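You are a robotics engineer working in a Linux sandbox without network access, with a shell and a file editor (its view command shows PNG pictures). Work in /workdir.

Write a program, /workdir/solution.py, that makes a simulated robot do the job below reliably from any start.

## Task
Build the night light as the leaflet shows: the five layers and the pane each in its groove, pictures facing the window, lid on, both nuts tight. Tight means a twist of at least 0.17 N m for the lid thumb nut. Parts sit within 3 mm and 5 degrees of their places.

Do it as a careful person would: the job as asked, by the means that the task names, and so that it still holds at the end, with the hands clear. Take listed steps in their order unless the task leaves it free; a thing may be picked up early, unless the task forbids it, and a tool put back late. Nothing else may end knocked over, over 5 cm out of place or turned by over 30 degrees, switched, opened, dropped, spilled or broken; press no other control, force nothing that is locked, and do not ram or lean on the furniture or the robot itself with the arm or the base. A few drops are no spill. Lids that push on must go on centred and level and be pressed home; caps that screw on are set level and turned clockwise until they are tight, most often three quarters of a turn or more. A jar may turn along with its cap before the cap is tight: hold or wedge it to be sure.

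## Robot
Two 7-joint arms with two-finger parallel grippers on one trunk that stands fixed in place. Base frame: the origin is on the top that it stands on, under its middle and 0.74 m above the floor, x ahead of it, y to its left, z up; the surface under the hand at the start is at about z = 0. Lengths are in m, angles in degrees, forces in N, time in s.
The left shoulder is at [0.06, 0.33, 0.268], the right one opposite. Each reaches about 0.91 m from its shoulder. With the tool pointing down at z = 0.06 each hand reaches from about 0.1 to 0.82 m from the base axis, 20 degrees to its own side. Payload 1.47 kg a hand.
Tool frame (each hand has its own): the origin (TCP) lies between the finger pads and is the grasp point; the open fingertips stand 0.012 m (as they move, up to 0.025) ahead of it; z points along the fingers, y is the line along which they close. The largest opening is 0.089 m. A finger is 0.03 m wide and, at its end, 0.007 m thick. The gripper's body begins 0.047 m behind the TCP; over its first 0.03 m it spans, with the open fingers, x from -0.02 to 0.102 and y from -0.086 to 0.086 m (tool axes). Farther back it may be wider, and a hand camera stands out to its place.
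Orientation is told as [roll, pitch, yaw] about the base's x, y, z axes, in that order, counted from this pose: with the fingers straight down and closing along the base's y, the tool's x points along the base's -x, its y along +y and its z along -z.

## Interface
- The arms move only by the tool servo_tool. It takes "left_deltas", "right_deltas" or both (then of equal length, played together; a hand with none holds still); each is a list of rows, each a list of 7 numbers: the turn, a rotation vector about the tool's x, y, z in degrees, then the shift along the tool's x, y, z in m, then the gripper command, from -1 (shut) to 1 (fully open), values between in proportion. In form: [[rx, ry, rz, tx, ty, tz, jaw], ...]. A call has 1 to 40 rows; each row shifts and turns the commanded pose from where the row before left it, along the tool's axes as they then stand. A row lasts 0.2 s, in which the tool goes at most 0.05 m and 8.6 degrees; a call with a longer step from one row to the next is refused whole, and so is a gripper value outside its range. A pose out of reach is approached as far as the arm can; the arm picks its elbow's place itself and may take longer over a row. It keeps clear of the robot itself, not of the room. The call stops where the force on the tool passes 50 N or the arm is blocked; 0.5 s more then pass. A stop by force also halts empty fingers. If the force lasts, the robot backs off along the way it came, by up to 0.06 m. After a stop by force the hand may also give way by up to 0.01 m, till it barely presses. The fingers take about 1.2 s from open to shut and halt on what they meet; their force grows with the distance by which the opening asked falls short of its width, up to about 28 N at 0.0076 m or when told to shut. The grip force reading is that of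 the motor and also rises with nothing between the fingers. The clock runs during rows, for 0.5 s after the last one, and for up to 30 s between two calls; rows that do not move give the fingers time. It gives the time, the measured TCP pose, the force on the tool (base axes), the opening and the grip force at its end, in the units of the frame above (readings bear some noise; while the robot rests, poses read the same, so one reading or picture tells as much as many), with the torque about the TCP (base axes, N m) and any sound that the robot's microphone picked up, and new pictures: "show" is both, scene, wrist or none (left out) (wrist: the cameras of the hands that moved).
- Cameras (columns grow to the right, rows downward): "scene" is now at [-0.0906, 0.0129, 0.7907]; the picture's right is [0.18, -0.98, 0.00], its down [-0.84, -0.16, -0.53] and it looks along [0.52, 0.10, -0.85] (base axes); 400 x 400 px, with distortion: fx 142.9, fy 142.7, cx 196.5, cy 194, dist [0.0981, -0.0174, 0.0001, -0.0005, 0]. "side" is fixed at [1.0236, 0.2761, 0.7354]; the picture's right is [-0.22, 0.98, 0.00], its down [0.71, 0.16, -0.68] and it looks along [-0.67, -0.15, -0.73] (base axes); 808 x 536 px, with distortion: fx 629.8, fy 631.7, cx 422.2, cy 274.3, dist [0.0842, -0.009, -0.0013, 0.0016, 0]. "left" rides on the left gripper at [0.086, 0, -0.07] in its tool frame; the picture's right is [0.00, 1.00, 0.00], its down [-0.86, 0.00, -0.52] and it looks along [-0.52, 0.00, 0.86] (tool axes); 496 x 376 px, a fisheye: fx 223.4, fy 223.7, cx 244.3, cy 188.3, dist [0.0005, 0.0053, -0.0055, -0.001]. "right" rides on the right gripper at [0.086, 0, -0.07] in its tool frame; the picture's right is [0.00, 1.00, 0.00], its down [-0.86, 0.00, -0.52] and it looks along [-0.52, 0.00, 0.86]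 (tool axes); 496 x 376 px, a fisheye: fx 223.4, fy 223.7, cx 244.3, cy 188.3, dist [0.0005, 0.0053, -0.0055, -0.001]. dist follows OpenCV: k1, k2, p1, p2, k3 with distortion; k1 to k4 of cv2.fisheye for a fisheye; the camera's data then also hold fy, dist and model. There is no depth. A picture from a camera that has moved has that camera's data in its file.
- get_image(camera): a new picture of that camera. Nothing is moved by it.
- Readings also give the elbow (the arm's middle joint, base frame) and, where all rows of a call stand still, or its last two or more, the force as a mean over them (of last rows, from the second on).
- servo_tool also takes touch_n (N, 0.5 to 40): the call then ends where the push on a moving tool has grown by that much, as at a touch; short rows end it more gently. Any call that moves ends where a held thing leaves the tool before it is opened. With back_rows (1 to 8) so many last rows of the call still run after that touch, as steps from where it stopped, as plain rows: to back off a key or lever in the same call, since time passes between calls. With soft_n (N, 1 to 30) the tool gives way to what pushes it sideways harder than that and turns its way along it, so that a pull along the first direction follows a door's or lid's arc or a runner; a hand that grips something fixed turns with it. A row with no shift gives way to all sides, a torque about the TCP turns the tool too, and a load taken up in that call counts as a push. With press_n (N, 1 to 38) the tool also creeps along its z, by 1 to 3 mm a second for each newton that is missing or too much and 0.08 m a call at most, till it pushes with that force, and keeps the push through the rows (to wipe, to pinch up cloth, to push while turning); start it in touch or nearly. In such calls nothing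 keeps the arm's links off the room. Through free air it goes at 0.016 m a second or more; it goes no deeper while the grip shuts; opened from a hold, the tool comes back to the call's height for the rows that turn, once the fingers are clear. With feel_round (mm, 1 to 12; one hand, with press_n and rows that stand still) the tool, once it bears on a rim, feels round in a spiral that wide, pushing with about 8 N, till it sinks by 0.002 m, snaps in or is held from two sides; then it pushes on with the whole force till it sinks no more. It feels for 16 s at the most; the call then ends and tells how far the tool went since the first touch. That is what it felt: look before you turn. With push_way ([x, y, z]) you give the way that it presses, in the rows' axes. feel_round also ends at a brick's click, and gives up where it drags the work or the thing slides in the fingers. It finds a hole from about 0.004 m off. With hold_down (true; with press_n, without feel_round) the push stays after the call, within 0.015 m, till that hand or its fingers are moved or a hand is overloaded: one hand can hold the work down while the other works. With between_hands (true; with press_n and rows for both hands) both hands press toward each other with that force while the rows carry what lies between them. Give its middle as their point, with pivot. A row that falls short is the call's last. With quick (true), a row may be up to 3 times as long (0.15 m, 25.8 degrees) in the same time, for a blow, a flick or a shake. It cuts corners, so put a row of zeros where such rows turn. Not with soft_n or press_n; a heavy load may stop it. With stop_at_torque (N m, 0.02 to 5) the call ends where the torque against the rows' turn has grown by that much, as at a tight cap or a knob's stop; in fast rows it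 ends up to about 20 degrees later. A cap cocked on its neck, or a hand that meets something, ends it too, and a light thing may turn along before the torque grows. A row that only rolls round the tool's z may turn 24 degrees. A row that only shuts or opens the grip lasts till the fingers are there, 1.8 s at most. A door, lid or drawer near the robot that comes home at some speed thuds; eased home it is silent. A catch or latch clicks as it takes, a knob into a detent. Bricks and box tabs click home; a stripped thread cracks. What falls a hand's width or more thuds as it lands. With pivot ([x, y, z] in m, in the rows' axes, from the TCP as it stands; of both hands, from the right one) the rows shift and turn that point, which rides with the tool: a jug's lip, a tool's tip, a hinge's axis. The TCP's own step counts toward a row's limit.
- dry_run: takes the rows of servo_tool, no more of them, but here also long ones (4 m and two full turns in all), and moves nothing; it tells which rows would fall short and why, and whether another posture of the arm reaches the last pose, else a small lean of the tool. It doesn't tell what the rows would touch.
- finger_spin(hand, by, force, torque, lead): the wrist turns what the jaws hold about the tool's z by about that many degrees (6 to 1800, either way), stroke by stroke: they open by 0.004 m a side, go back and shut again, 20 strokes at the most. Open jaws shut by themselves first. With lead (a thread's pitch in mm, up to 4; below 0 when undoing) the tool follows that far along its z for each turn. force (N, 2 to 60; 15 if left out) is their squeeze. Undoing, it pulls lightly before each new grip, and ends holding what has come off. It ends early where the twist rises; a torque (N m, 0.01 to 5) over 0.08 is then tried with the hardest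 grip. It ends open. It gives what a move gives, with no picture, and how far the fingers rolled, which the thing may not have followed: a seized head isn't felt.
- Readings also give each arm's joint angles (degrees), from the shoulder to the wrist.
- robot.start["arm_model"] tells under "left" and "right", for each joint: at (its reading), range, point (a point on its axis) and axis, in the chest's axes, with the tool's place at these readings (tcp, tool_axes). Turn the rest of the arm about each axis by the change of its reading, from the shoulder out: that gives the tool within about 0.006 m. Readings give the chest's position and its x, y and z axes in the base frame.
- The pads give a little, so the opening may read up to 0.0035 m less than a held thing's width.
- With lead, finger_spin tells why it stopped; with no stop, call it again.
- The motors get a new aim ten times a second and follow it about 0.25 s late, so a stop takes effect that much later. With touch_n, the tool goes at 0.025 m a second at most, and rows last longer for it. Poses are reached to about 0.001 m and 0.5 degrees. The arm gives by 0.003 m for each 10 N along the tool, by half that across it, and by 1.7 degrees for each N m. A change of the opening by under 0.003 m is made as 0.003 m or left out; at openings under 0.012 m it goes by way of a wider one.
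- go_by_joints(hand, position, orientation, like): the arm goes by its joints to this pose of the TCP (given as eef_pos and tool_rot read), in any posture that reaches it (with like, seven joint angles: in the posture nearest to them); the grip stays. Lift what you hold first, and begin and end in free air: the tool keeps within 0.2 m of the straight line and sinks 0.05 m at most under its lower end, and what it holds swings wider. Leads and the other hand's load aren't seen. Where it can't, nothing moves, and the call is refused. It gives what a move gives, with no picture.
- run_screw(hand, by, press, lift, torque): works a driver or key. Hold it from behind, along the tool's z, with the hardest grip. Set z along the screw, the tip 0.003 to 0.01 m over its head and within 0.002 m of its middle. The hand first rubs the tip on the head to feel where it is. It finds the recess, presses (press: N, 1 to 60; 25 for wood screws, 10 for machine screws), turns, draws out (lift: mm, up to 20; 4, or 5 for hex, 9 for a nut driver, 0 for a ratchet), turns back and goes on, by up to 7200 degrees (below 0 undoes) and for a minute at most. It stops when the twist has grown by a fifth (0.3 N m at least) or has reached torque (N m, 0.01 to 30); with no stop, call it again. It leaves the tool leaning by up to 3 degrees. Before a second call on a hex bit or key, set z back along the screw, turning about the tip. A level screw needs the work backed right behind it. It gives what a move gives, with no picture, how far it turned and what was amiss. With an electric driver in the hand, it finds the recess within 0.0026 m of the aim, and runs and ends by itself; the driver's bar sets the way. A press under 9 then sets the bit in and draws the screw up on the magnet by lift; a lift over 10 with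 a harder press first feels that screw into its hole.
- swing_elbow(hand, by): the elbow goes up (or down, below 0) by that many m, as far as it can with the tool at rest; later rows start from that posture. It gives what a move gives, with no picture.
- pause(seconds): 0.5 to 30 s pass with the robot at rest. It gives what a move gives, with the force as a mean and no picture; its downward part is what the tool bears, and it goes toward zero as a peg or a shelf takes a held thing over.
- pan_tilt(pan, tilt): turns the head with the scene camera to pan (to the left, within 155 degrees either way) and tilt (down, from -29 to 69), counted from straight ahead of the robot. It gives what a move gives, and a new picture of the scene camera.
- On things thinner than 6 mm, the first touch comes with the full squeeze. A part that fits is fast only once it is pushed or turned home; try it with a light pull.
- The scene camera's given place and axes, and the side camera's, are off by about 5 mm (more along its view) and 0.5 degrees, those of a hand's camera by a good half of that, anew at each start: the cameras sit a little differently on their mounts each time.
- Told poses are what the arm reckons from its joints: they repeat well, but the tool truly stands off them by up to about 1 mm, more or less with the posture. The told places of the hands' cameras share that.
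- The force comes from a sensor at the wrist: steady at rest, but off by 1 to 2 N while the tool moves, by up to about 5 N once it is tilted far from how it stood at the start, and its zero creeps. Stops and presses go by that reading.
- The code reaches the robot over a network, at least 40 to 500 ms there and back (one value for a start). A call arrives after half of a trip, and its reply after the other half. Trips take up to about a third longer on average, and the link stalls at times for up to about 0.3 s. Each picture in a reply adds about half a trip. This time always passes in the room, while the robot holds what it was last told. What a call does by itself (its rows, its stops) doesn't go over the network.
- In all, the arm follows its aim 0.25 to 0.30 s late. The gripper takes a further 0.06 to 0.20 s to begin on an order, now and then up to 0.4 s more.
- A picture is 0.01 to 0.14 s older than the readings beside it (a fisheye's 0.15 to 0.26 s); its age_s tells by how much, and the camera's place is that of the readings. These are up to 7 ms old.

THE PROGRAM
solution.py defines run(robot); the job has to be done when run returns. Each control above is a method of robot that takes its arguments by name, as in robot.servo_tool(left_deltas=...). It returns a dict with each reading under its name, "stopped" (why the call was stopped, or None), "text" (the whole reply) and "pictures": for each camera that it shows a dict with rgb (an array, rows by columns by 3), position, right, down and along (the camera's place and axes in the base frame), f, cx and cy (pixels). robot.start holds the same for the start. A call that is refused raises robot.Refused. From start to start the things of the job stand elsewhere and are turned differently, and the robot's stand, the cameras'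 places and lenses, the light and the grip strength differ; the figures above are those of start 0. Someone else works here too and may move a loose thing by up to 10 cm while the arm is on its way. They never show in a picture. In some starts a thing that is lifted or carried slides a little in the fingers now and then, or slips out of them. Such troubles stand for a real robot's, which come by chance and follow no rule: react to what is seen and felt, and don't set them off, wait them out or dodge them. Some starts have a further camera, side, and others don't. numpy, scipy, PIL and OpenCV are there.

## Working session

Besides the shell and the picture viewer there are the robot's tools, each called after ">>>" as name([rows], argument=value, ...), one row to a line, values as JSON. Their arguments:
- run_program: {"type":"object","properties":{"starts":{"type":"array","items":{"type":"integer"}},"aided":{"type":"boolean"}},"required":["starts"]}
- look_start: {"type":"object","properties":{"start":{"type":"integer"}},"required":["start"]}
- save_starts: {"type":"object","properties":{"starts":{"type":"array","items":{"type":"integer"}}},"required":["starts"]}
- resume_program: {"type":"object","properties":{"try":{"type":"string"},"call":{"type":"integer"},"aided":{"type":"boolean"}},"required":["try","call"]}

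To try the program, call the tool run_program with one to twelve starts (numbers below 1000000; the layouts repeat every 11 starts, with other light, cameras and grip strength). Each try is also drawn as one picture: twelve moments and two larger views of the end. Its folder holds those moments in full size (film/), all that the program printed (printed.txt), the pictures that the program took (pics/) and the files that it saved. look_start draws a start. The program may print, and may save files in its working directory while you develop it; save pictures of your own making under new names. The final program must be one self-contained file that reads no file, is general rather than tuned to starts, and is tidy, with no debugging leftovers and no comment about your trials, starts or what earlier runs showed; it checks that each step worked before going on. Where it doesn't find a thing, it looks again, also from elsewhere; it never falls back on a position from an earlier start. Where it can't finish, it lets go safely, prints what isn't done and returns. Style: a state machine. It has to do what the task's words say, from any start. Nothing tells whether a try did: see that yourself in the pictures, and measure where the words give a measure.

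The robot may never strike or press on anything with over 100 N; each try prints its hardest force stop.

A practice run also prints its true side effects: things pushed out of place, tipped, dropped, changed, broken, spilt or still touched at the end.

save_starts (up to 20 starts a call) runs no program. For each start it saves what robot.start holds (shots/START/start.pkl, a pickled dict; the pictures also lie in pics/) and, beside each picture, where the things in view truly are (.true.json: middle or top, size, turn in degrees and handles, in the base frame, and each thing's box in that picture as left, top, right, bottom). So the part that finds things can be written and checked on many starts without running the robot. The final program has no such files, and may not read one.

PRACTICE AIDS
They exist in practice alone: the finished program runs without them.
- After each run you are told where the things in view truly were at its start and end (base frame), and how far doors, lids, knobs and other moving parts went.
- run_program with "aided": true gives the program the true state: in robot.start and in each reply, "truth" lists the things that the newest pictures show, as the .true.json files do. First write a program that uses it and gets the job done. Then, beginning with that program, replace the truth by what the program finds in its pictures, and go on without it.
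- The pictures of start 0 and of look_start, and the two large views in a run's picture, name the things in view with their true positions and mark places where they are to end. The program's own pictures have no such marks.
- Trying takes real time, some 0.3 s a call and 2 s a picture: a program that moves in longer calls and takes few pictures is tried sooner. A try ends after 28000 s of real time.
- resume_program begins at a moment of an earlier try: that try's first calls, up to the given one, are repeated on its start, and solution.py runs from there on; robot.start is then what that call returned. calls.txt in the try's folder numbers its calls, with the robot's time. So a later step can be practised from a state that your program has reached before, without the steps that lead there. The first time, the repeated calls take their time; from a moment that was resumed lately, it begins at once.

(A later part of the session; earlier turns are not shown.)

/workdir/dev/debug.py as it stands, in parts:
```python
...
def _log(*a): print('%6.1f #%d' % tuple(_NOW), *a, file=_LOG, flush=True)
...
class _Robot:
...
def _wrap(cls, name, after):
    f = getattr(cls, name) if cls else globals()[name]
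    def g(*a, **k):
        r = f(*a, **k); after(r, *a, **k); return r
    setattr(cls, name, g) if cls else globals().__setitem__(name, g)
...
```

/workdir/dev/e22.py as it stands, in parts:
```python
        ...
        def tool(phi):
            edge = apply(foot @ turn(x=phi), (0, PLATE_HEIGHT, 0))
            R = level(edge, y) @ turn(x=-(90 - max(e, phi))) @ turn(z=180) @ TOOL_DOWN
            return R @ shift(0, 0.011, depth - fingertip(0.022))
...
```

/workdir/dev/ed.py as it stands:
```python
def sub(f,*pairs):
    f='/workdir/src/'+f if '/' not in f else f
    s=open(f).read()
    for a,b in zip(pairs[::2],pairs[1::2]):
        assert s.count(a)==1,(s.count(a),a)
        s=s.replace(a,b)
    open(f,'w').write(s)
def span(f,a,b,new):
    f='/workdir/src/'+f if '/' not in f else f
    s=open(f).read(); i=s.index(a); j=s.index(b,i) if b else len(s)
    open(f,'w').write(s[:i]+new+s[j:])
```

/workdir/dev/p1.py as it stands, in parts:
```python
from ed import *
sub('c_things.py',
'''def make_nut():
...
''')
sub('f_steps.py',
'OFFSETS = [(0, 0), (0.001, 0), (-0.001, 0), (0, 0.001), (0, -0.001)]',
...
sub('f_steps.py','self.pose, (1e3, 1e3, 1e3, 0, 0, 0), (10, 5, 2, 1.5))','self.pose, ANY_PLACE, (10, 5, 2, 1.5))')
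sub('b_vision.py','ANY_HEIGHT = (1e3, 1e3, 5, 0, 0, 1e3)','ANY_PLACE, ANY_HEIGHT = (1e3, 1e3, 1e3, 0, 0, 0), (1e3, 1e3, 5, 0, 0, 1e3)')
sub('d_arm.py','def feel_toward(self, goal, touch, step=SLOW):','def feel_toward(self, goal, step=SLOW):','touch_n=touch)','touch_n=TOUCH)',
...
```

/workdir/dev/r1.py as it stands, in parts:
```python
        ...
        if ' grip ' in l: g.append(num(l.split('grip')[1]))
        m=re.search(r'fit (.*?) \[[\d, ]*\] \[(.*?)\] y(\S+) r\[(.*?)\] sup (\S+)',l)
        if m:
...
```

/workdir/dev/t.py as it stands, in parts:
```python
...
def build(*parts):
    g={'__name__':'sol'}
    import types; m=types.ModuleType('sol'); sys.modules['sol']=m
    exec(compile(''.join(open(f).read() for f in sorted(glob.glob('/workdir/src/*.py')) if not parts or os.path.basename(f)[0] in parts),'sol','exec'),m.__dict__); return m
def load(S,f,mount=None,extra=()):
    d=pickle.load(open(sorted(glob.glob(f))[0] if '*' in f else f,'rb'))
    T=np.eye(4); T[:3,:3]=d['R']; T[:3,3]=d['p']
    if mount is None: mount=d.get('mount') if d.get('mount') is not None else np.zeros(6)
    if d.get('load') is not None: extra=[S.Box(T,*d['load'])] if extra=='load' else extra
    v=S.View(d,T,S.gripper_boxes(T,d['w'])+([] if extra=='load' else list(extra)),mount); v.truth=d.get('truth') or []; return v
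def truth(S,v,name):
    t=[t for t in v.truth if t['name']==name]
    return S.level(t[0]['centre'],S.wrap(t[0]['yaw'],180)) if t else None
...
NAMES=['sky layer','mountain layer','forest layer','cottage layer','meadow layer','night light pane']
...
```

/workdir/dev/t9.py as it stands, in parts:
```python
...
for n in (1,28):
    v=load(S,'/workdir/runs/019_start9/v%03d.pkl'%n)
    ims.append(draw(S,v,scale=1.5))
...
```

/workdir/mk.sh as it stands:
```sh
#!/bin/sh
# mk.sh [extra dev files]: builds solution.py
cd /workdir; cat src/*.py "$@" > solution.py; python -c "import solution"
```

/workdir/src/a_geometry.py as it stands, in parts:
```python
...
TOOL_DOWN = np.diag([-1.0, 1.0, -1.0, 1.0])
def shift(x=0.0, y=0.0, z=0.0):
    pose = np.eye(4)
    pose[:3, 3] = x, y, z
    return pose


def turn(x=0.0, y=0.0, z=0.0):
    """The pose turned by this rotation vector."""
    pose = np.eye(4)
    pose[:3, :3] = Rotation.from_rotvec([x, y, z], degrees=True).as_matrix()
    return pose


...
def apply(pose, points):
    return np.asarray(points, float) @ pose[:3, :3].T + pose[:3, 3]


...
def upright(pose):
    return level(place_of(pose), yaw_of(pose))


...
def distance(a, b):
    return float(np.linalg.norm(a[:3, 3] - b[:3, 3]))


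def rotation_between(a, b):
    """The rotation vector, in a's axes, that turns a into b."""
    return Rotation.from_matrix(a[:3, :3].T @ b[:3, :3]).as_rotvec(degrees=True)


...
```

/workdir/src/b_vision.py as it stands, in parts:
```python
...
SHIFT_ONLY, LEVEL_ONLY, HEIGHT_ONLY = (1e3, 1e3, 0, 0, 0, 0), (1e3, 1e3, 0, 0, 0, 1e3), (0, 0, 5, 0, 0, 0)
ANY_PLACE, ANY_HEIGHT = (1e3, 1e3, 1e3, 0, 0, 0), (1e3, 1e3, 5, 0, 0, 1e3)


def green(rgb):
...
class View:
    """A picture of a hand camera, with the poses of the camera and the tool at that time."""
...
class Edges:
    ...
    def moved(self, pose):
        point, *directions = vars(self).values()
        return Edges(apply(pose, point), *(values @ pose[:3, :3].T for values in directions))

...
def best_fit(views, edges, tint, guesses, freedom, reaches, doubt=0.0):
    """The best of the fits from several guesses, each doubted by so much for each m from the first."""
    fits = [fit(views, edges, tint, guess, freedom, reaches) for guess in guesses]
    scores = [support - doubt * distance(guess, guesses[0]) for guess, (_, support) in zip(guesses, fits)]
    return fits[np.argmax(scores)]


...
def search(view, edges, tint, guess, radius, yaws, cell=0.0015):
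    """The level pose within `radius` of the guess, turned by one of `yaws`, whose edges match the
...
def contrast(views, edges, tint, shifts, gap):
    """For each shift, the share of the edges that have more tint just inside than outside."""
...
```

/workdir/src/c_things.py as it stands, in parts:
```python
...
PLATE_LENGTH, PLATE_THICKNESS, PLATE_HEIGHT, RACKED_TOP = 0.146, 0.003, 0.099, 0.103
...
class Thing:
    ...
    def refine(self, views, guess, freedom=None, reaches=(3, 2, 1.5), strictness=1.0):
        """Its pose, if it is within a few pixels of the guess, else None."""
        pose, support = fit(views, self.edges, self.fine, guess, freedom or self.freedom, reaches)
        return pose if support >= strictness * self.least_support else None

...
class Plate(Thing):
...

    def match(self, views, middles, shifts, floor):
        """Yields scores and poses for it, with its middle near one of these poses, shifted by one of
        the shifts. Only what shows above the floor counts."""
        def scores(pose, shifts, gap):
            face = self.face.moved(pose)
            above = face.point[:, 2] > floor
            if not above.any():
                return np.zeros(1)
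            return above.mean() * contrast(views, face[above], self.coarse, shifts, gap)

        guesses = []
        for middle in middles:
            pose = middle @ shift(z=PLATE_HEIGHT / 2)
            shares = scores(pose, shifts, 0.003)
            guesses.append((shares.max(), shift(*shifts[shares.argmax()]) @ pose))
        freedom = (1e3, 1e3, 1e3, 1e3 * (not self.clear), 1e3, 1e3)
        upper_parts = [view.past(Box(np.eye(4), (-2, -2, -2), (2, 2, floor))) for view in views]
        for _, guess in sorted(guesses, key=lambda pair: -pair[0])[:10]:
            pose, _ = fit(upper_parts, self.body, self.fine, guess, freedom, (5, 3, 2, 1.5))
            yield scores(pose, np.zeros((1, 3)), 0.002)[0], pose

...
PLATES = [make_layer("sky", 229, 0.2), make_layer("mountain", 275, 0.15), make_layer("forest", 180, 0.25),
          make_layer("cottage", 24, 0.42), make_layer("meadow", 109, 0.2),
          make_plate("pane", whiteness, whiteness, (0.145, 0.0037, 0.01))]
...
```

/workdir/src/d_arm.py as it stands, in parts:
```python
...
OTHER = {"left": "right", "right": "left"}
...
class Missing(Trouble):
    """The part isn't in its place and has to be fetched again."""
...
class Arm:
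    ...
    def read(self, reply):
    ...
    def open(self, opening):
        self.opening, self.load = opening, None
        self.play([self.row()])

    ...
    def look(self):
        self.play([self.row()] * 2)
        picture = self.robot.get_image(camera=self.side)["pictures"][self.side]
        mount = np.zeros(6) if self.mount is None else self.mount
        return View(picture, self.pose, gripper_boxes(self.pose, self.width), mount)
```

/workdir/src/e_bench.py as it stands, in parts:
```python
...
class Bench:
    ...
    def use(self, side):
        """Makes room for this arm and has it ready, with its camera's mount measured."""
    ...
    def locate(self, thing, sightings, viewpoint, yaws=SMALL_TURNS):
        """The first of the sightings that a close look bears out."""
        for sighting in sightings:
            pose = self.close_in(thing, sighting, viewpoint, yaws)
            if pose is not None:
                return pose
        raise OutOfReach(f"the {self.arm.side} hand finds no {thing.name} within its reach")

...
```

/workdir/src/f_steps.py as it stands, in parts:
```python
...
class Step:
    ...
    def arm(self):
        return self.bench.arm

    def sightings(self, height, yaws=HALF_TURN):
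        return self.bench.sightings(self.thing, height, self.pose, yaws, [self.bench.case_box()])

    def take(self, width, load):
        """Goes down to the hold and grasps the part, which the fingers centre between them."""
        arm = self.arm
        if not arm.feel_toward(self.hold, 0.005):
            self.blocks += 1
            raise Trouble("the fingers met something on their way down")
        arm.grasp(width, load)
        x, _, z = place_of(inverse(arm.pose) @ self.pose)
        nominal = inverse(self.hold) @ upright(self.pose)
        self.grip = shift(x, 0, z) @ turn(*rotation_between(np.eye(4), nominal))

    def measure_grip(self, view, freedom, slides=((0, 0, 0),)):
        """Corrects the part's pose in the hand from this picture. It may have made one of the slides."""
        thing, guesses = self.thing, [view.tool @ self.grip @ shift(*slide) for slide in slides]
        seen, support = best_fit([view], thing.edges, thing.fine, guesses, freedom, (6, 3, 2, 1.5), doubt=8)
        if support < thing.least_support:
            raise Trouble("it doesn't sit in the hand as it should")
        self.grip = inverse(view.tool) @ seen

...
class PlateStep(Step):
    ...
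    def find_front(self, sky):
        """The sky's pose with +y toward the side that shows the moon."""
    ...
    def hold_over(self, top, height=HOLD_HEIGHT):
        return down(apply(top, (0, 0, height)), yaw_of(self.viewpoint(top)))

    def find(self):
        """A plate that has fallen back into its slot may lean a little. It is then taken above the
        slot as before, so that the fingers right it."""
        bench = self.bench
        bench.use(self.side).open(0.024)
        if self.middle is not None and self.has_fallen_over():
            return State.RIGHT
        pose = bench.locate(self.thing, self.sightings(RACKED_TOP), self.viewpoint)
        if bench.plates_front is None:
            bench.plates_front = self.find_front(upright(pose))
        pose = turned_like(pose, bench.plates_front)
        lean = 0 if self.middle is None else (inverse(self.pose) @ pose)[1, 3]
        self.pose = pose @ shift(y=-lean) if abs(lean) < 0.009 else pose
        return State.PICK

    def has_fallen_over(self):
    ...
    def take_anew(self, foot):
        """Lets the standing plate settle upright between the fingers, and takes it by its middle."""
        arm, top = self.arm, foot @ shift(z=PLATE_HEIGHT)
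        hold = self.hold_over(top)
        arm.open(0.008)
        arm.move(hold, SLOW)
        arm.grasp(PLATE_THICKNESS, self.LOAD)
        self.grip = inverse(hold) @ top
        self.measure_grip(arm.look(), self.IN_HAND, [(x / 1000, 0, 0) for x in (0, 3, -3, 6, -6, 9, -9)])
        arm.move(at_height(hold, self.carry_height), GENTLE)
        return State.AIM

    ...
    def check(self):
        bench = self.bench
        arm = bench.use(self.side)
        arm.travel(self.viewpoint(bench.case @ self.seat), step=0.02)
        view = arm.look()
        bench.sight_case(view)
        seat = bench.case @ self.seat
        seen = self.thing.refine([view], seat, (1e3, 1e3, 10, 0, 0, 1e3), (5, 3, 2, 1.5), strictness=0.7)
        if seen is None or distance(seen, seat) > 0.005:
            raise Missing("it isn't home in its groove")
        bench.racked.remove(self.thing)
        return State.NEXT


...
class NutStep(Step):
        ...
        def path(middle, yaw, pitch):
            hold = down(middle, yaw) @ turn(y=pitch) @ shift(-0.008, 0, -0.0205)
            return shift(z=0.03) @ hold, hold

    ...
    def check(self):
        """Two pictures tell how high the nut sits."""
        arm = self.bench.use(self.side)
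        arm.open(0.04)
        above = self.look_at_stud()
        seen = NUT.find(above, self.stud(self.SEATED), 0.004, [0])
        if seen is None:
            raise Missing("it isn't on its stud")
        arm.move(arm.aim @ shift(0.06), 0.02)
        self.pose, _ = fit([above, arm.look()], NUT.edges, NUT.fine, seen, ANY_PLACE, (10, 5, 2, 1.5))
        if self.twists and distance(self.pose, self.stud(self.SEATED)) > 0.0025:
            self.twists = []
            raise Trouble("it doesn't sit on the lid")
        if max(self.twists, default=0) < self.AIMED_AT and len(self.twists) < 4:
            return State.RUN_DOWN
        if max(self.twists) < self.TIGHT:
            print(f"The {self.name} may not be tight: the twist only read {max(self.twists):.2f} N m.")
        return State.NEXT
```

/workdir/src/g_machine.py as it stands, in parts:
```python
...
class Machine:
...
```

```bash
cd /workdir/dev && python - <<'E'
from ed import *
sub('c_things.py','''    def match(self, views''','''    def sits_at(self, view, seat):
        """Whether its top edge shows at this pose, as a line of its own colour."""
        pose = self.refine([view], seat, (1e3, 1e3, 10, 0, 0, 1e3), (5, 3, 2, 1.5), strictness=0.6)
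        return (pose is not None and distance(pose, seat) < 0.005
                and contrast([view], self.outline.moved(pose), self.fine, NO_SHIFT, 0.0015)[0] > 0.5)

    def match(self, views''',
'scores(pose, np.zeros((1, 3)), 0.002)','scores(pose, NO_SHIFT, 0.002)')
sub('b_vision.py','''ANY_PLACE, ANY_HEIGHT = (1e3, 1e3, 1e3, 0, 0, 0), (1e3, 1e3, 5, 0, 0, 1e3)
''','''ANY_PLACE, ANY_HEIGHT = (1e3, 1e3, 1e3, 0, 0, 0), (1e3, 1e3, 5, 0, 0, 1e3)
NO_SHIFT = np.zeros((1, 3))
''')
span('f_steps.py','''        seat = bench.case @ self.seat
        seen = self.thing.refine''','''            raise Missing("it isn't home''','''        if not self.thing.sits_at(view, bench.case @ self.seat):
''')
sub('f_steps.py','''        self.measure_grip(arm.look(), self.IN_HAND, [(x / 1000, 0, 0) for x in (0, 3, -3, 6, -6, 9, -9)])
''','''        slides = [(x / 1000, 0, 0) for x in sorted(range(-24, 25, 3), key=abs)]
        self.measure_grip(arm.look(), self.IN_HAND, slides)
''')
E
cat > a.py <<'E'
from t import *
S=build('a','b','c')
import re
# in-hand offsets after each regrip, with the wider slides, against the truth
for f in sorted(glob.glob('/workdir/runs/07[2-6]*/log.txt')):
    L=open(f).read().split('\n'); done=set()
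    for i,l in enumerate(L):
        m=re.search(r'look (\d+) left \[([^\]]*)\]',l)
        if m and float(m[2].split()[2])<125:
            name=re.search(r'fit (.*?) \[',L[i+1])[1]; k=[P.name for P in S.PLATES].index(name); P=S.PLATES[k]
            if k in done: continue
            done.add(k)
            v=load(S,os.path.dirname(f)+'/v%03d.pkl'%int(m[1])); g=v.tool@S.TOOL_DOWN@S.turn(z=180)@S.shift(z=-.007)
            p,s=S.best_fit([v],P.edges,P.fine,[g@S.shift(x/1000) for x in sorted(range(-24,25,3),key=abs)],(0.5,1,0,0.5,0,0.5),(6,3,2,1.5),doubt=8)
            tr=truth(S,v,NAMES[k]); print(f.split('/')[-2],name[:4],'%.2f'%s,'seen %.1f'%(1000*(p[0,3]-g[0,3])),'true %.1f'%(1000*(tr[0,3]-g[0,3])) if tr is not None else None)
E
python a.py
```

```text
072_start61 sky  1.00 seen -0.9 true -0.4
073_start122 sky  0.10 seen 0.0 true -62.6
074_start122 sky  1.00 seen -1.0 true -0.0
075_start128 mead 0.96 seen -1.7 true 0.5
076_start132 cott 1.00 seen -2.2 true -1.3
076_start132 mead 1.00 seen -0.6 true -0.2
076_start133 cott 0.96 seen -2.1 true -0.3
076_start133 mead 0.83 seen 1.4 true 3.0
076_start133 pane 0.94 seen -1.4 true 1.2
076_start135 fore 1.00 seen -1.2 true -0.7
076_start135 cott 1.00 seen -0.7 true -0.4
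076_start135 mead 1.00 seen 0.3 true 0.5
076_start135 pane 0.83 seen -18.1 true -18.1
076_start136 moun 1.00 seen -0.4 true -0.3
076_start136 fore 1.00 seen 0.9 true 0.4
076_start136 cott 1.00 seen 1.5 true 2.3
076_start137 cott 0.97 seen -0.8 true 1.2
076_start137 mead 1.00 seen -1.9 true -0.7
```

```bash
cd /workdir && cat >> dev/debug.py <<'E'
_wrap(Plate, 'find_askew', lambda r, p, V, c: _log('  FALLEN askew', None if r is None else (np.round(apply(r, (0, 0, -PLATE_HEIGHT / 2)) * 1000, 1), rotation_between(c, r))))
E
sed -i "/^_wrap(Plate, 'find_askew'/d" dev/e32.py dev/e33.py; ./mk.sh dev/debug.py; cat dev/tw.py
```

```text
import re,sys,glob
for f in sorted(glob.glob('/workdir/runs/%s_*/log.txt'%sys.argv[1])):
    out=[];cur=None;z=None;yaw=None
    for l in open(f):
        m=re.search(r'jaws \S+ \S+ T (\S+)',l)
        if m and cur is not None and not cur[1]: pass
        if 'TIGHTEN' in l: cur=[z,[],yaw,None]; out.append(cur)
        m=re.search(r'stop .*\[\S+, \S+, (\S+)\] w .*rolled: (\S+)',l)
        if m: z=(m.group(1),m.group(2))
        m=re.search(r'turn (\S+) \[(\S+), (\S+),',l)
        if m: cur[1].append('%d'%round(100*float(m.group(1))))
        m=re.search(r'fit lid \[\d+\] \[.*\] y(\S+) .*sup (\S+)',l)
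        if m and float(m.group(2))>0.6:
            yaw=float(m.group(1))
            if cur is not None and cur[3] is None and cur[1]: cur[3]=yaw
    print(f.split('/')[-2][4:],' || '.join('z%s r%s: %s dyaw %.1f'%(c[0][0],c[0][1],' '.join(c[1]),c[3]-c[2]) for c in out))
```

>>> run_program(starts=[127,1058,1055,1001,1052,1062,140,141,142,143])

```text
start 127: the program ran to its end; ended at 937 s after 587 calls; force stops 0; side effects: none; picture: runs/077_start127/film.png
truly, at the start (base frame, m): night light case middle [0.457, 0.167, 0.066], turned 176.0 degrees; sky layer middle [0.67, 0.134, 0.054], turned -180.0 degrees; mountain layer middle [0.67, 0.02, 0.054], turned -180.0 degrees; forest layer middle [0.67, 0.21, 0.054], turned -180.0 degrees; cottage layer middle [0.67, 0.058, 0.054], turned -180.0 degrees; meadow layer middle [0.67, 0.172, 0.054], turned -180.0 degrees; night light pane middle [0.67, 0.096, 0.054], turned -180.0 degrees; lamp lid middle [0.229, 0.093, 0.03], turned -165.0 degrees; lid thumb nut middle [0.24, 0.209, 0.013], turned 105.0 degrees; lid thumb nut middle [0.162, 0.189, 0.013], turned 105.0 degrees; night light leaflet middle [0.403, -0.158, 0.133], turned 179.0 degrees; lamp lid board middle [0.218, 0.136, 0.008], turned -165.0 degrees; layer rack middle [0.67, 0.115, 0.008], turned -180.0 degrees
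truly, at the end (base frame, m): night light case middle [0.457, 0.167, 0.066], turned 176.0 degrees; sky layer middle [0.454, 0.13, 0.062], turned 175.0 degrees; mountain layer middle [0.67, 0.02, 0.054], turned -180.0 degrees; forest layer middle [0.67, 0.21, 0.054], turned -180.0 degrees; cottage layer middle [0.67, 0.058, 0.054], turned -180.0 degrees; meadow layer middle [0.67, 0.172, 0.054], turned -180.0 degrees; night light pane middle [0.67, 0.096, 0.054], turned -180.0 degrees; lamp lid middle [0.229, 0.093, 0.03], turned -165.0 degrees; lid thumb nut middle [0.24, 0.209, 0.013], turned 105.0 degrees; lid thumb nut middle [0.162, 0.189, 0.013], turned 105.0 degrees; night light leaflet middle [0.403, -0.158, 0.133], turned 179.0 degrees
mountain layer, FIND: the left hand finds no mountain layer within its reach
mountain layer, FIND: the left hand finds no mountain layer within its reach
mountain layer, FIND: the left hand finds no mountain layer within its reach
mountain layer, FIND: the left hand finds no mountain layer within its reach
mountain layer, FIND: the left hand finds no mountain layer within its reach
mountain layer, FIND: the left hand finds no mountain layer within its reach
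mountain layer, FIND: the left hand finds no mountain layer within its reach
mountain layer, FIND: the left hand finds no mountain layer within its reach
mountain layer, FIND: the left hand finds no mountain layer within its reach
Not done: mountain layer, forest layer, cottage layer, meadow layer, pane, lid, first nut, second nut

start 1058: the program ran to its end; ended at 880 s after 411 calls; force stops 0; side effects: none; picture: runs/077_start1058/film.png
truly, at the start (base frame, m): night light case middle [0.456, 0.124, 0.066], turned 165.0 degrees; sky layer middle [0.67, 0.134, 0.054], turned -180.0 degrees; mountain layer middle [0.67, 0.02, 0.054], turned -180.0 degrees; forest layer middle [0.67, 0.21, 0.054], turned -180.0 degrees; cottage layer middle [0.67, 0.058, 0.054], turned -180.0 degrees; meadow layer middle [0.67, 0.172, 0.054], turned -180.0 degrees; night light pane middle [0.67, 0.096, 0.054], turned -180.0 degrees; lamp lid middle [0.166, 0.101, 0.03], turned 169.0 degrees; lid thumb nut middle [0.226, 0.201, 0.013], turned 79.0 degrees; lid thumb nut middle [0.148, 0.217, 0.013], turned 79.0 degrees; night light leaflet middle [0.355, -0.159, 0.133], turned 167.0 degrees; lamp lid board middle [0.175, 0.145, 0.008], turned 169.0 degrees; layer rack middle [0.67, 0.115, 0.008], turned -180.0 degrees
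truly, at the end (base frame, m): night light case middle [0.456, 0.124, 0.066], turned 164.0 degrees; sky layer middle [0.445, 0.088, 0.062], turned 164.0 degrees; mountain layer middle [0.45, 0.102, 0.062], turned 164.0 degrees; forest layer middle [0.454, 0.116, 0.062], turned 164.0 degrees; cottage layer middle [0.458, 0.131, 0.062], turned 164.0 degrees; meadow layer middle [0.462, 0.146, 0.062], turned 164.0 degrees; night light pane middle [0.467, 0.16, 0.062], turned 164.0 degrees; lamp lid middle [0.456, 0.124, 0.126], turned -16.0 degrees; lid thumb nut middle [0.534, 0.101, 0.127], turned -143.0 degrees; lid thumb nut middle [0.378, 0.147, 0.127], turned 45.0 degrees; night light leaflet middle [0.355, -0.159, 0.133], turned 167.0 degrees
first nut, PICK: it slipped out of the fingers

start 1055: the program ran to its end; ended at 804 s after 430 calls; force stops 0; side effects: none; picture: runs/077_start1055/film.png
truly, at the start (base frame, m): night light case middle [0.432, 0.175, 0.066], turned -179.0 degrees; sky layer middle [0.67, 0.134, 0.054], turned -180.0 degrees; mountain layer middle [0.67, 0.02, 0.054], turned -180.0 degrees; forest layer middle [0.67, 0.21, 0.054], turned -180.0 degrees; cottage layer middle [0.67, 0.058, 0.054], turned -180.0 degrees; meadow layer middle [0.67, 0.172, 0.054], turned -180.0 degrees; night light pane middle [0.67, 0.096, 0.054], turned -180.0 degrees; lamp lid middle [0.185, 0.081, 0.03], turned 168.0 degrees; lid thumb nut middle [0.247, 0.18, 0.013], turned 78.0 degrees; lid thumb nut middle [0.169, 0.197, 0.013], turned 78.0 degrees; night light leaflet middle [0.495, -0.138, 0.133], turned 173.0 degrees; lamp lid board middle [0.195, 0.125, 0.008], turned 168.0 degrees
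truly, at the end (base frame, m): night light case middle [0.432, 0.174, 0.066], turned -180.0 degrees; sky layer middle [0.433, 0.136, 0.062], turned -180.0 degrees; mountain layer middle [0.432, 0.151, 0.062], turned -180.0 degrees; forest layer middle [0.433, 0.166, 0.062], turned -180.0 degrees; cottage layer middle [0.433, 0.181, 0.062], turned -180.0 degrees; meadow layer middle [0.433, 0.197, 0.062], turned -180.0 degrees; night light pane middle [0.431, 0.211, 0.062], turned -180.0 degrees; lamp lid middle [0.433, 0.174, 0.126], turned 1.0 degrees; lid thumb nut middle [0.351, 0.173, 0.127], turned 51.0 degrees; lid thumb nut middle [0.513, 0.174, 0.127], turned -118.0 degrees; night light leaflet middle [0.495, -0.138, 0.133], turned 173.0 degrees
forest layer, PICK: it slipped out of the fingers
second nut, PICK: it isn't where it was

start 1001: the program ran to its end; ended at 962 s after 540 calls; force stops 0; side effects: none; picture: runs/077_start1001/film.png
truly, at the start (base frame, m): night light case middle [0.457, 0.146, 0.066], turned 177.0 degrees; sky layer middle [0.67, 0.134, 0.054], turned 180.0 degrees; mountain layer middle [0.67, 0.02, 0.054], turned -180.0 degrees; forest layer middle [0.67, 0.21, 0.054], turned 180.0 degrees; cottage layer middle [0.67, 0.058, 0.054], turned 180.0 degrees; meadow layer middle [0.67, 0.172, 0.054], turned 180.0 degrees; night light pane middle [0.67, 0.096, 0.054], turned 180.0 degrees; lamp lid middle [0.184, 0.079, 0.03], turned 167.0 degrees; lid thumb nut middle [0.247, 0.178, 0.013], turned 77.0 degrees; lid thumb nut middle [0.168, 0.195, 0.013], turned 77.0 degrees; night light leaflet middle [0.458, -0.155, 0.133], turned 172.0 degrees; lamp lid board middle [0.193, 0.123, 0.008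], turned 167.0 degrees; layer rack middle [0.67, 0.115, 0.008], turned 180.0 degrees
truly, at the end (base frame, m): night light case middle [0.456, 0.145, 0.066], turned 176.0 degrees; sky layer middle [0.454, 0.107, 0.062], turned 176.0 degrees; mountain layer middle [0.456, 0.122, 0.062], turned 176.0 degrees; forest layer middle [0.455, 0.138, 0.062], turned 176.0 degrees; cottage layer middle [0.458, 0.152, 0.062], turned 176.0 degrees; meadow layer middle [0.459, 0.167, 0.062], turned 176.0 degrees; night light pane middle [0.46, 0.182, 0.062], turned 176.0 degrees; lamp lid middle [0.456, 0.145, 0.126], turned -4.0 degrees; lid thumb nut middle [0.537, 0.139, 0.127], turned -121.0 degrees; lid thumb nut middle [0.376, 0.15, 0.127], turned 60.0 degrees; night light leaflet middle [0.458, -0.155, 0.133], turned 172.0 degrees
cottage layer, PICK: it slipped out of the fingers
meadow layer, PICK: it slipped out of the fingers
Other plates are in the way of the fallen meadow layer, so they go in first.

start 1052: the program ran to its end; ended at 793 s after 375 calls; force stops 0; side effects: none; picture: runs/077_start1052/film.png
truly, at the start (base frame, m): night light case middle [0.435, 0.118, 0.066], turned 178.0 degrees; sky layer middle [0.67, 0.134, 0.054], turned 180.0 degrees; mountain layer middle [0.67, 0.02, 0.054], turned -180.0 degrees; forest layer middle [0.67, 0.21, 0.054], turned 180.0 degrees; cottage layer middle [0.67, 0.058, 0.054], turned 180.0 degrees; meadow layer middle [0.67, 0.172, 0.054], turned 180.0 degrees; night light pane middle [0.67, 0.096, 0.054], turned 180.0 degrees; lamp lid middle [0.182, 0.103, 0.03], turned 166.0 degrees; lid thumb nut middle [0.247, 0.201, 0.013], turned 76.0 degrees; lid thumb nut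 middle [0.169, 0.219, 0.013], turned 76.0 degrees; night light leaflet middle [0.407, -0.156, 0.133], turned -179.0 degrees; lamp lid board middle [0.193, 0.147, 0.008], turned 166.0 degrees; layer rack middle [0.67, 0.115, 0.008], turned 180.0 degrees
truly, at the end (base frame, m): night light case middle [0.436, 0.114, 0.066], turned 177.0 degrees; sky layer middle [0.434, 0.076, 0.062], turned 177.0 degrees; mountain layer middle [0.434, 0.092, 0.062], turned 177.0 degrees; forest layer middle [0.435, 0.107, 0.062], turned 177.0 degrees; cottage layer middle [0.436, 0.121, 0.062], turned 177.0 degrees; meadow layer middle [0.437, 0.137, 0.062], turned 177.0 degrees; night light pane middle [0.438, 0.151, 0.062], turned 177.0 degrees; lamp lid middle [0.436, 0.114, 0.126], turned -3.0 degrees; lid thumb nut middle [0.516, 0.109, 0.127], turned -130.0 degrees; lid thumb nut middle [0.355, 0.118, 0.127], turned 52.0 degrees; night light leaflet middle [0.407, -0.156, 0.133], turned -179.0 degrees

start 1062: the program ran to its end; ended at 937 s after 436 calls; force stops 0; side effects: none; picture: runs/077_start1062/film.png
truly, at the start (base frame, m): night light case middle [0.457, 0.167, 0.066], turned 176.0 degrees; sky layer middle [0.67, 0.134, 0.054], turned 180.0 degrees; mountain layer middle [0.67, 0.02, 0.054], turned -180.0 degrees; forest layer middle [0.67, 0.21, 0.054], turned 180.0 degrees; cottage layer middle [0.67, 0.058, 0.054], turned 180.0 degrees; meadow layer middle [0.67, 0.172, 0.054], turned 180.0 degrees; night light pane middle [0.67, 0.096, 0.054], turned 180.0 degrees; lamp lid middle [0.229, 0.093, 0.03], turned -165.0 degrees; lid thumb nut middle [0.24, 0.209, 0.013], turned 105.0 degrees; lid thumb nut middle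 [0.162, 0.189, 0.013], turned 105.0 degrees; night light leaflet middle [0.404, -0.16, 0.133], turned 180.0 degrees; layer rack middle [0.67, 0.115, 0.008], turned 180.0 degrees
truly, at the end (base frame, m): night light case middle [0.457, 0.166, 0.066], turned 175.0 degrees; sky layer middle [0.453, 0.129, 0.062], turned 175.0 degrees; mountain layer middle [0.454, 0.144, 0.062], turned 175.0 degrees; forest layer middle [0.456, 0.159, 0.062], turned 175.0 degrees; cottage layer middle [0.459, 0.174, 0.062], turned 175.0 degrees; meadow layer middle [0.46, 0.188, 0.062], turned 175.0 degrees; night light pane middle [0.461, 0.203, 0.062], turned 175.0 degrees; lamp lid middle [0.457, 0.166, 0.126], turned -6.0 degrees; lid thumb nut middle [0.377, 0.174, 0.127], turned 92.0 degrees; lid thumb nut middle [0.538, 0.159, 0.127], turned -84.0 degrees; night light leaflet middle [0.404, -0.16, 0.133], turned 180.0 degrees
first nut, PICK: it isn't where it was

start 140: the simulator could not run this start; take another

start 141: the program ran to its end; ended at 796 s after 408 calls; force stops 0; side effects: none; picture: runs/077_start141/film.png
truly, at the start (base frame, m): night light case middle [0.451, 0.111, 0.066], turned 155.0 degrees; sky layer middle [0.67, 0.134, 0.054], turned 180.0 degrees; mountain layer middle [0.67, 0.02, 0.054], turned -180.0 degrees; forest layer middle [0.67, 0.21, 0.054], turned 180.0 degrees; cottage layer middle [0.67, 0.058, 0.054], turned 180.0 degrees; meadow layer middle [0.67, 0.172, 0.054], turned 180.0 degrees; night light pane middle [0.67, 0.096, 0.054], turned 180.0 degrees; lamp lid middle [0.183, 0.108, 0.03], turned 173.0 degrees; lid thumb nut middle [0.237, 0.212, 0.013], turned 83.0 degrees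; lid thumb nut middle [0.158, 0.222, 0.013], turned 83.0 degrees; night light leaflet middle [0.307, -0.126, 0.133], turned 178.0 degrees; lamp lid board middle [0.189, 0.152, 0.008], turned 173.0 degrees; layer rack middle [0.67, 0.115, 0.008], turned 180.0 degrees
truly, at the end (base frame, m): night light case middle [0.453, 0.108, 0.066], turned 149.0 degrees; sky layer middle [0.434, 0.076, 0.062], turned 149.0 degrees; mountain layer middle [0.442, 0.089, 0.062], turned 149.0 degrees; forest layer middle [0.45, 0.102, 0.062], turned 149.0 degrees; cottage layer middle [0.457, 0.114, 0.062], turned 149.0 degrees; meadow layer middle [0.464, 0.128, 0.062], turned 149.0 degrees; night light pane middle [0.473, 0.14, 0.062], turned 149.0 degrees; lamp lid middle [0.453, 0.109, 0.126], turned -31.0 degrees; lid thumb nut middle [0.522, 0.066, 0.127], turned -143.0 degrees; lid thumb nut middle [0.384, 0.15, 0.127], turned 36.0 degrees; night light leaflet middle [0.307, -0.126, 0.133], turned 178.0 degrees

start 142: the program ran to its end; ended at 761 s after 371 calls; force stops 0; side effects: none; picture: runs/077_start142/film.png
truly, at the start (base frame, m): night light case middle [0.432, 0.175, 0.066], turned -179.0 degrees; sky layer middle [0.67, 0.134, 0.054], turned 180.0 degrees; mountain layer middle [0.67, 0.02, 0.054], turned -180.0 degrees; forest layer middle [0.67, 0.21, 0.054], turned 180.0 degrees; cottage layer middle [0.67, 0.058, 0.054], turned 180.0 degrees; meadow layer middle [0.67, 0.172, 0.054], turned 180.0 degrees; night light pane middle [0.67, 0.096, 0.054], turned 180.0 degrees; lamp lid middle [0.185, 0.081, 0.03], turned 168.0 degrees; lid thumb nut middle [0.248, 0.18, 0.013], turned 78.0 degrees; lid thumb nut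 middle [0.169, 0.197, 0.013], turned 78.0 degrees; night light leaflet middle [0.495, -0.138, 0.133], turned 173.0 degrees; lamp lid board middle [0.195, 0.125, 0.008], turned 168.0 degrees; layer rack middle [0.67, 0.115, 0.008], turned 180.0 degrees
truly, at the end (base frame, m): night light case middle [0.433, 0.174, 0.066], turned 179.0 degrees; sky layer middle [0.432, 0.137, 0.062], turned 179.0 degrees; mountain layer middle [0.432, 0.151, 0.062], turned 179.0 degrees; forest layer middle [0.434, 0.166, 0.062], turned 179.0 degrees; cottage layer middle [0.433, 0.182, 0.062], turned 179.0 degrees; meadow layer middle [0.434, 0.197, 0.062], turned 179.0 degrees; night light pane middle [0.434, 0.212, 0.062], turned 179.0 degrees; lamp lid middle [0.433, 0.174, 0.126], turned -1.0 degrees; lid thumb nut middle [0.352, 0.175, 0.127], turned 62.0 degrees; lid thumb nut middle [0.514, 0.173, 0.127], turned -126.0 degrees; night light leaflet middle [0.495, -0.138, 0.133], turned 173.0 degrees

start 143: the program ran to its end; ended at 835 s after 473 calls; force stops 0; side effects: none; picture: runs/077_start143/film.png
truly, at the start (base frame, m): night light case middle [0.457, 0.146, 0.066], turned 177.0 degrees; sky layer middle [0.67, 0.134, 0.054], turned -180.0 degrees; mountain layer middle [0.67, 0.02, 0.054], turned -180.0 degrees; forest layer middle [0.67, 0.21, 0.054], turned -180.0 degrees; cottage layer middle [0.67, 0.058, 0.054], turned -180.0 degrees; meadow layer middle [0.67, 0.172, 0.054], turned -180.0 degrees; night light pane middle [0.67, 0.096, 0.054], turned -180.0 degrees; lamp lid middle [0.184, 0.079, 0.03], turned 168.0 degrees; lid thumb nut middle [0.246, 0.178, 0.013], turned 78.0 degrees; lid thumb nut middle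 [0.168, 0.195, 0.013], turned 78.0 degrees; night light leaflet middle [0.458, -0.155, 0.133], turned 172.0 degrees; lamp lid board middle [0.193, 0.123, 0.008], turned 168.0 degrees; layer rack middle [0.67, 0.115, 0.008], turned -180.0 degrees
truly, at the end (base frame, m): night light case middle [0.459, 0.144, 0.066], turned 176.0 degrees; sky layer middle [0.456, 0.107, 0.062], turned 176.0 degrees; mountain layer middle [0.458, 0.122, 0.062], turned 176.0 degrees; forest layer middle [0.457, 0.137, 0.062], turned 176.0 degrees; cottage layer middle [0.459, 0.152, 0.062], turned 176.0 degrees; meadow layer middle [0.461, 0.166, 0.062], turned 176.0 degrees; night light pane middle [0.462, 0.181, 0.062], turned 176.0 degrees; lamp lid middle [0.459, 0.144, 0.126], turned -4.0 degrees; lid thumb nut middle [0.539, 0.138, 0.127], turned -123.0 degrees; lid thumb nut middle [0.378, 0.15, 0.127], turned 45.0 degrees; night light leaflet middle [0.458, -0.155, 0.133], turned 172.0 degrees
forest layer, PICK: it slipped out of the fingers
second nut, PICK: it isn't where it was
second nut, PICK: it slipped out of the fingers
```

```bash
cd /workdir && python dev/tw.py 077 2>&1 | cut -c1-220; cd dev && python - <<'E'
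from ed import *
sub('f_steps.py','''        pose = bench.locate(self.thing, self.sightings(RACKED_TOP), self.viewpoint)
        if bench.plates_front is None:
            bench.plates_front = self.find_front(upright(pose))
''','''        try:
            pose = bench.locate(self.thing, self.sightings(RACKED_TOP), self.viewpoint)
        except OutOfReach:
            bench.use(OTHER[self.side])  # its camera may see better
            pose = bench.locate(self.thing, self.sightings(RACKED_TOP), self.viewpoint)
        if bench.plates_front is None:
            bench.plates_front = self.find_front(upright(pose))
''',
'''        arm = self.arm
        self.hold, self.middle = self.hold_over(self.pose), self.pose @ shift(z=-PLATE_HEIGHT / 2)
''','''        arm = self.bench.use(self.side)
        self.hold, self.middle = self.hold_over(self.pose), self.pose @ shift(z=-PLATE_HEIGHT / 2)
''')
E
cat > e34.py <<'E'

# development only: the right camera is overexposed unless the left one is
_vi = View.__init__
def _blown(v, picture, tool, *a):
    _vi(v, picture, tool, *a)
    if _BLOW[0] and _BLOW[1].bench.arm.side == 'right':
        v.rgb = np.clip(v.rgb * 2.1, 0, 255); picture['rgb'] = v.rgb.astype(np.uint8)
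View.__init__ = _blown
def run(robot):
    global _BLOW
    m = Machine(_Robot(robot)); _BLOW = [np.median(robot.start['pictures']['left']['rgb'][60:260, 100:400]) < 220, m]
    if _BLOW[0]: del m.steps[:6]
    m.run(); _log('END')
E
cd ..; ./mk.sh dev/debug.py dev/e34.py
```

```text
start1001 z0.01 r533.0: 3 -3 13 15 22 25 28 28 dyaw -1.4 || z0.02 r513.0: 3 -5 8 14 20 24 23 30 dyaw -0.1
start1052 z-0.02 r544.0: 20 20 26 27 dyaw -1.1 || z-0.02 r550.0: 17 16 26 21 dyaw -0.7
start1055 z0.01 r534.0: 1 -4 0 10 10 15 14 15 22 32 dyaw -1.0 || z0.01 r538.0: 4 -2 0 15 15 15 21 27 35 35 dyaw -0.3
start1058 z0.0 r534.0: 23 27 27 27 dyaw -0.6 || z0.0 r541.0: 23 19 24 33 dyaw -0.4
start1062 z0.0 r534.0: 15 24 25 33 dyaw -1.0 || z-0.01 r539.0: 2 -6 -7 15 13 18 24 27 27 dyaw -0.2
start127 
start141 z0.01 r537.0: 6 -4 -4 16 25 29 23 dyaw -5.4 || z0.02 r508.0: 4 -3 12 22 15 22 32 34 dyaw -0.9
start142 z0.01 r545.0: 21 22 24 29 dyaw -2.2 || z0.01 r525.0: 18 21 24 34 dyaw -0.2
start143 z-0.01 r545.0: 14 18 28 28 dyaw -1.6 || z0.0 r539.0: 1 -7 9 10 15 20 16 19 28 35 dyaw 0.1
```

>>> run_program(starts=[127,144], aided=true)

```text
start 127: the program ran to its end; ended at 1243 s after 799 calls; force stops 0; side effects: none; picture: runs/078_start127/film.png
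truly, at the start (base frame, m): night light case middle [0.457, 0.167, 0.066], turned 176.0 degrees; sky layer middle [0.67, 0.134, 0.054], turned -180.0 degrees; mountain layer middle [0.67, 0.02, 0.054], turned -180.0 degrees; forest layer middle [0.67, 0.21, 0.054], turned -180.0 degrees; cottage layer middle [0.67, 0.058, 0.054], turned -180.0 degrees; meadow layer middle [0.67, 0.172, 0.054], turned -180.0 degrees; night light pane middle [0.67, 0.096, 0.054], turned -180.0 degrees; lamp lid middle [0.229, 0.093, 0.03], turned -165.0 degrees; lid thumb nut middle [0.24, 0.209, 0.013], turned 105.0 degrees; lid thumb nut middle [0.162, 0.189, 0.013], turned 105.0 degrees; night light leaflet middle [0.403, -0.158, 0.133], turned 179.0 degrees; lamp lid board middle [0.218, 0.136, 0.008], turned -165.0 degrees; layer rack middle [0.67, 0.115, 0.008], turned -180.0 degrees
truly, at the end (base frame, m): night light case middle [0.457, 0.167, 0.066], turned 176.0 degrees; sky layer middle [0.455, 0.129, 0.062], turned 176.0 degrees; mountain layer middle [0.456, 0.145, 0.062], turned 176.0 degrees; forest layer middle [0.458, 0.159, 0.062], turned 176.0 degrees; cottage layer middle [0.458, 0.175, 0.062], turned 176.0 degrees; meadow layer middle [0.459, 0.189, 0.062], turned 176.0 degrees; night light pane middle [0.669, 0.147, 0.018], turned -180.0 degrees; lamp lid middle [0.229, 0.093, 0.03], turned -165.0 degrees; lid thumb nut middle [0.24, 0.209, 0.013], turned 105.0 degrees; lid thumb nut middle [0.162, 0.189, 0.013], turned 105.0 degrees; night light leaflet middle [0.404, -0.153, 0.133], turned 178.0 degrees
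pane, PICK: it slipped out of the fingers
pane, FIND: the right hand finds no pane within its reach
pane, RIGHT: the rack isn't to be seen
pane, RIGHT: the rack isn't to be seen
pane, RIGHT: the rack isn't to be seen
pane, RIGHT: the rack isn't to be seen
pane, PICK: the fingers met something on their way down
pane, PICK: the fingers met something on their way down
pane, PICK: the fingers met something on their way down
Not done: pane, lid, first nut, second nut

start 144: the program ran to its end; ended at 431 s after 386 calls; force stops 0; side effects: none; picture: runs/078_start144/film.png
truly, at the start (base frame, m): night light case middle [0.439, 0.173, 0.066], turned -179.0 degrees; sky layer middle [0.665, 0.138, 0.054], turned -179.0 degrees; mountain layer middle [0.667, 0.024, 0.054], turned -179.0 degrees; forest layer middle [0.664, 0.214, 0.054], turned -179.0 degrees; cottage layer middle [0.666, 0.062, 0.054], turned -179.0 degrees; meadow layer middle [0.664, 0.176, 0.054], turned -179.0 degrees; night light pane middle [0.666, 0.1, 0.054], turned -179.0 degrees; lamp lid middle [0.222, 0.099, 0.03], turned -179.0 degrees; lid thumb nut middle [0.261, 0.209, 0.013], turned 91.0 degrees; lid thumb nut middle [0.181, 0.208, 0.013], turned 91.0 degrees; night light leaflet middle [0.32, -0.144, 0.133], turned 171.0 degrees; lamp lid board middle [0.221, 0.144, 0.008], turned -179.0 degrees; layer rack middle [0.665, 0.119, 0.008], turned -179.0 degrees
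truly, at the end (base frame, m): night light case middle [0.439, 0.173, 0.066], turned -179.0 degrees; sky layer middle [0.665, 0.138, 0.054], turned -179.0 degrees; mountain layer middle [0.667, 0.024, 0.054], turned -179.0 degrees; forest layer middle [0.664, 0.214, 0.054], turned -179.0 degrees; cottage layer middle [0.666, 0.062, 0.054], turned -179.0 degrees; meadow layer middle [0.664, 0.176, 0.054], turned -179.0 degrees; night light pane middle [0.666, 0.1, 0.054], turned -179.0 degrees; lamp lid middle [0.439, 0.173, 0.126], turned 1.0 degrees; lid thumb nut middle [0.261, 0.209, 0.013], turned 91.0 degrees; lid thumb nut middle [0.181, 0.209, 0.013], turned 91.0 degrees; night light leaflet middle [0.32, -0.144, 0.133], turned 171.0 degrees
lid, FIND: the right hand finds no case within its reach
lid, PICK: it slipped out of the fingers
first nut, FIND: the case doesn't show from all sides
first nut, FIND: the case doesn't show from all sides
first nut, FIND: the case doesn't show from all sides
first nut, FIND: the case doesn't show from all sides
first nut, FIND: the case doesn't show from all sides
first nut, FIND: the case doesn't show from all sides
first nut, FIND: the case doesn't show from all sides
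first nut, FIND: the case doesn't show from all sides
first nut, FIND: the case doesn't show from all sides
Not done: first nut, second nut
```

```bash
cd /workdir && grep -n "leaflet" runs/078_start127/log.txt | cut -c1-120; grep "FIND\|TROUBLE\|look .* right" runs/078_start127/log.txt | head -40 | cut -c1-100; echo; grep "fit case\|fit lid" runs/078_start144/log.txt | awk '{print $2,$4,$5,$NF=="" ? $(NF-1) : $NF}' | tr '\n' ';' | cut -c1-1200
```

```text
11:   0.0 #0       TRUTH night light leaflet (0.403, -0.158, 0.133) 179.0 0
377: 666.3 #418       TRUTH night light leaflet (0.404, -0.157, 0.133) 179.0 0
382: 669.6 #421       TRUTH night light leaflet (0.405, -0.153, 0.133) 179.0 0
437: 804.4 #514       TRUTH night light leaflet (0.404, -0.153, 0.133) 178.0 0
   0.0 #0 sky layer FIND
 108.0 #71 mountain layer FIND
 193.2 #122   look 25 right [412.2 166.3 218.6] y179.9 r[0.3 0.3]
 196.9 #126   look 26 right [426.  237.5 218.6] y180.0 r[0.3 0.3]
 202.3 #130   look 27 right [425.5  98.  218.9] y179.9 r[0.3 0.3]
 206.4 #134   look 28 right [431.2 107.2 279.3] y-135.0 r[0.1 0.4]
 210.6 #138   look 29 right [411.6  82.2 219.2] y-90.1 r[-0.1  0.4]
 214.2 #142   look 30 right [511.9  81.3 219. ] y-90.1 r[-0.1  0.4]
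 219.8 #146   look 31 right [508.1 167.8 219.7] y-0.1 r[-0.2 -0.1]
 230.9 #150   look 32 right [626.9  22.5 188.9] y179.9 r[0.1 0.1]
 298.6 #185 forest layer FIND
 341.4 #211 cottage layer FIND
 416.1 #258   look 49 right [610.4  77.6 187.3] y-179.7 r[ 0.3 -0. ]
 419.5 #262   look 50 right [625.8  56.7 187.2] y179.9 r[0.3 0. ]
 472.2 #290 meadow layer FIND
 518.6 #317 pane FIND
 629.5 #395   look 74 right [307.5 238.7 186.7] y104.4 r[ 0.1 -0. ]
 637.0 #399   look 75 right [385.4 105.  186.7] y-94.7 r[0.1 0.3]
 645.8 #403   look 76 right [153.5 107.1 186.5] y104.9 r[ 0.3 -0.1]
 649.0 #407   look 77 right [127.9 129.4 186.2] y104.8 r[ 0.3 -0.1]
 653.4 #412   look 78 right [118.5 138.7 186.5] y104.9 r[ 0.3 -0.1]
 661.3 #416   look 79 right [418.4 149.2 338.7] y-90.0 r[-0.2  0.2]
 667.6 #420   look 80 right [622.9  91.5 190. ] y179.7 r[0.4 0.1]
 694.0 #433 TROUBLE it slipped out of the fingers -> FIND
 694.0 #433 pane FIND
 792.0 #505   look 97 right [623.3  90.7 186.7] y179.6 r[0.1 0.2]
 797.1 #510   look 98 right [623.3  90.7 186.7] y179.6 r[0.1 0.2]
 805.7 #516   look 99 right [615.1  59.9 187. ] y-90.2 r[-0.2  0.1]
 815.9 #521   look 100 right [309.7 239.8 186.4] y104.3 r[-0.1  0.3]
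 823.3 #525   look 101 right [387.5 105.5 187.3] y-94.9 r[-0.1  0.1]
 828.6 #529   look 102 right [420.9 149.3 338.9] y-89.9 r[0.  0.1]
 835.0 #533   look 103 right [271.6   5.2 186.5] y-177.8 r[0.1 0.2]
 839.4 #538   look 104 right [300.4 148.9 298.4] y-179.9 r[0.1 0.3]
 847.3 #543   look 105 right [300.1 119.8 239.1] y-45.2 r[-0.1 -0.1]
 847.3 #543 TROUBLE the right hand finds no pane within its reach -> FIND
 847.3 #543 pane FIND
 890.8 #564 pane FIND
 920.4 #581 pane FIND
 950.0 #598 pane FIND
 963.8 #609 TROUBLE the rack isn't to be seen -> FIND

#10 case [1] 0.45;#14 case [2] 0.47;#19 case [3] 0.57;#23 case [4] 0.41;#28 case [5] 0.41;#32 case [6] 0.51;#36 case [7] 0.45;#42 case [1] 0.45;#46 case [8] 0.85;#50 case [9] 0.88;#54 case [10] 0.91;#58 case [11] 0.96;#62 case [12] 0.86;#66 case [13] 0.83;#70 case [14] 0.87;#74 case [15] 0.85;#74 case [9, 0.33];#75 lid [9] 1.00;#80 lid [16] 0.94;#85 lid [17] 0.98;#95 lid [18] 0.79;#100 lid [19] 0.97;#106 case [20] 0.97;#109 lid [21] 0.97;#118 lid [22] 0.99;#128 lid [23] 0.61;#132 lid [24] 0.54;#136 lid [25] 0.68;#140 lid [26] 0.50;#144 lid [27] 0.45;#148 lid [28] 0.65;#152 lid [29] 0.41;#157 lid [30] 0.62;#161 lid [31] 0.70;#165 lid [32] 0.62;#169 lid [33] 0.59;#173 lid [34] 0.54;#177 lid [35] 0.64;#181 lid [36] 0.46;#186 lid [37] 0.67;#190 lid [38] 0.59;#194 lid [39] 0.65;#198 lid [40] 0.61;#202 lid [41] 0.48;#206 lid [42] 0.64;#210 lid [43] 0.48;#215 lid [44] 0.67;#219 lid [45] 0.53;#223 lid [46] 0.62;#227 lid [47] 0.64;#231 lid [48] 0.41;#235 lid [49] 0.62;#239 lid [50] 0.57;#244 lid [51] 0.64;#248 lid [52] 0.55;#252 lid [53] 0.66;#256 lid [54] 0.62;#260 lid [55] 0.47;#264 lid [56] 0.64;#268 lid [57] 0.43;#273 lid [58] 0.67;#277 lid [59] 0.62;#281 lid [60] 0.64;#285 lid [61] 0.4
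```

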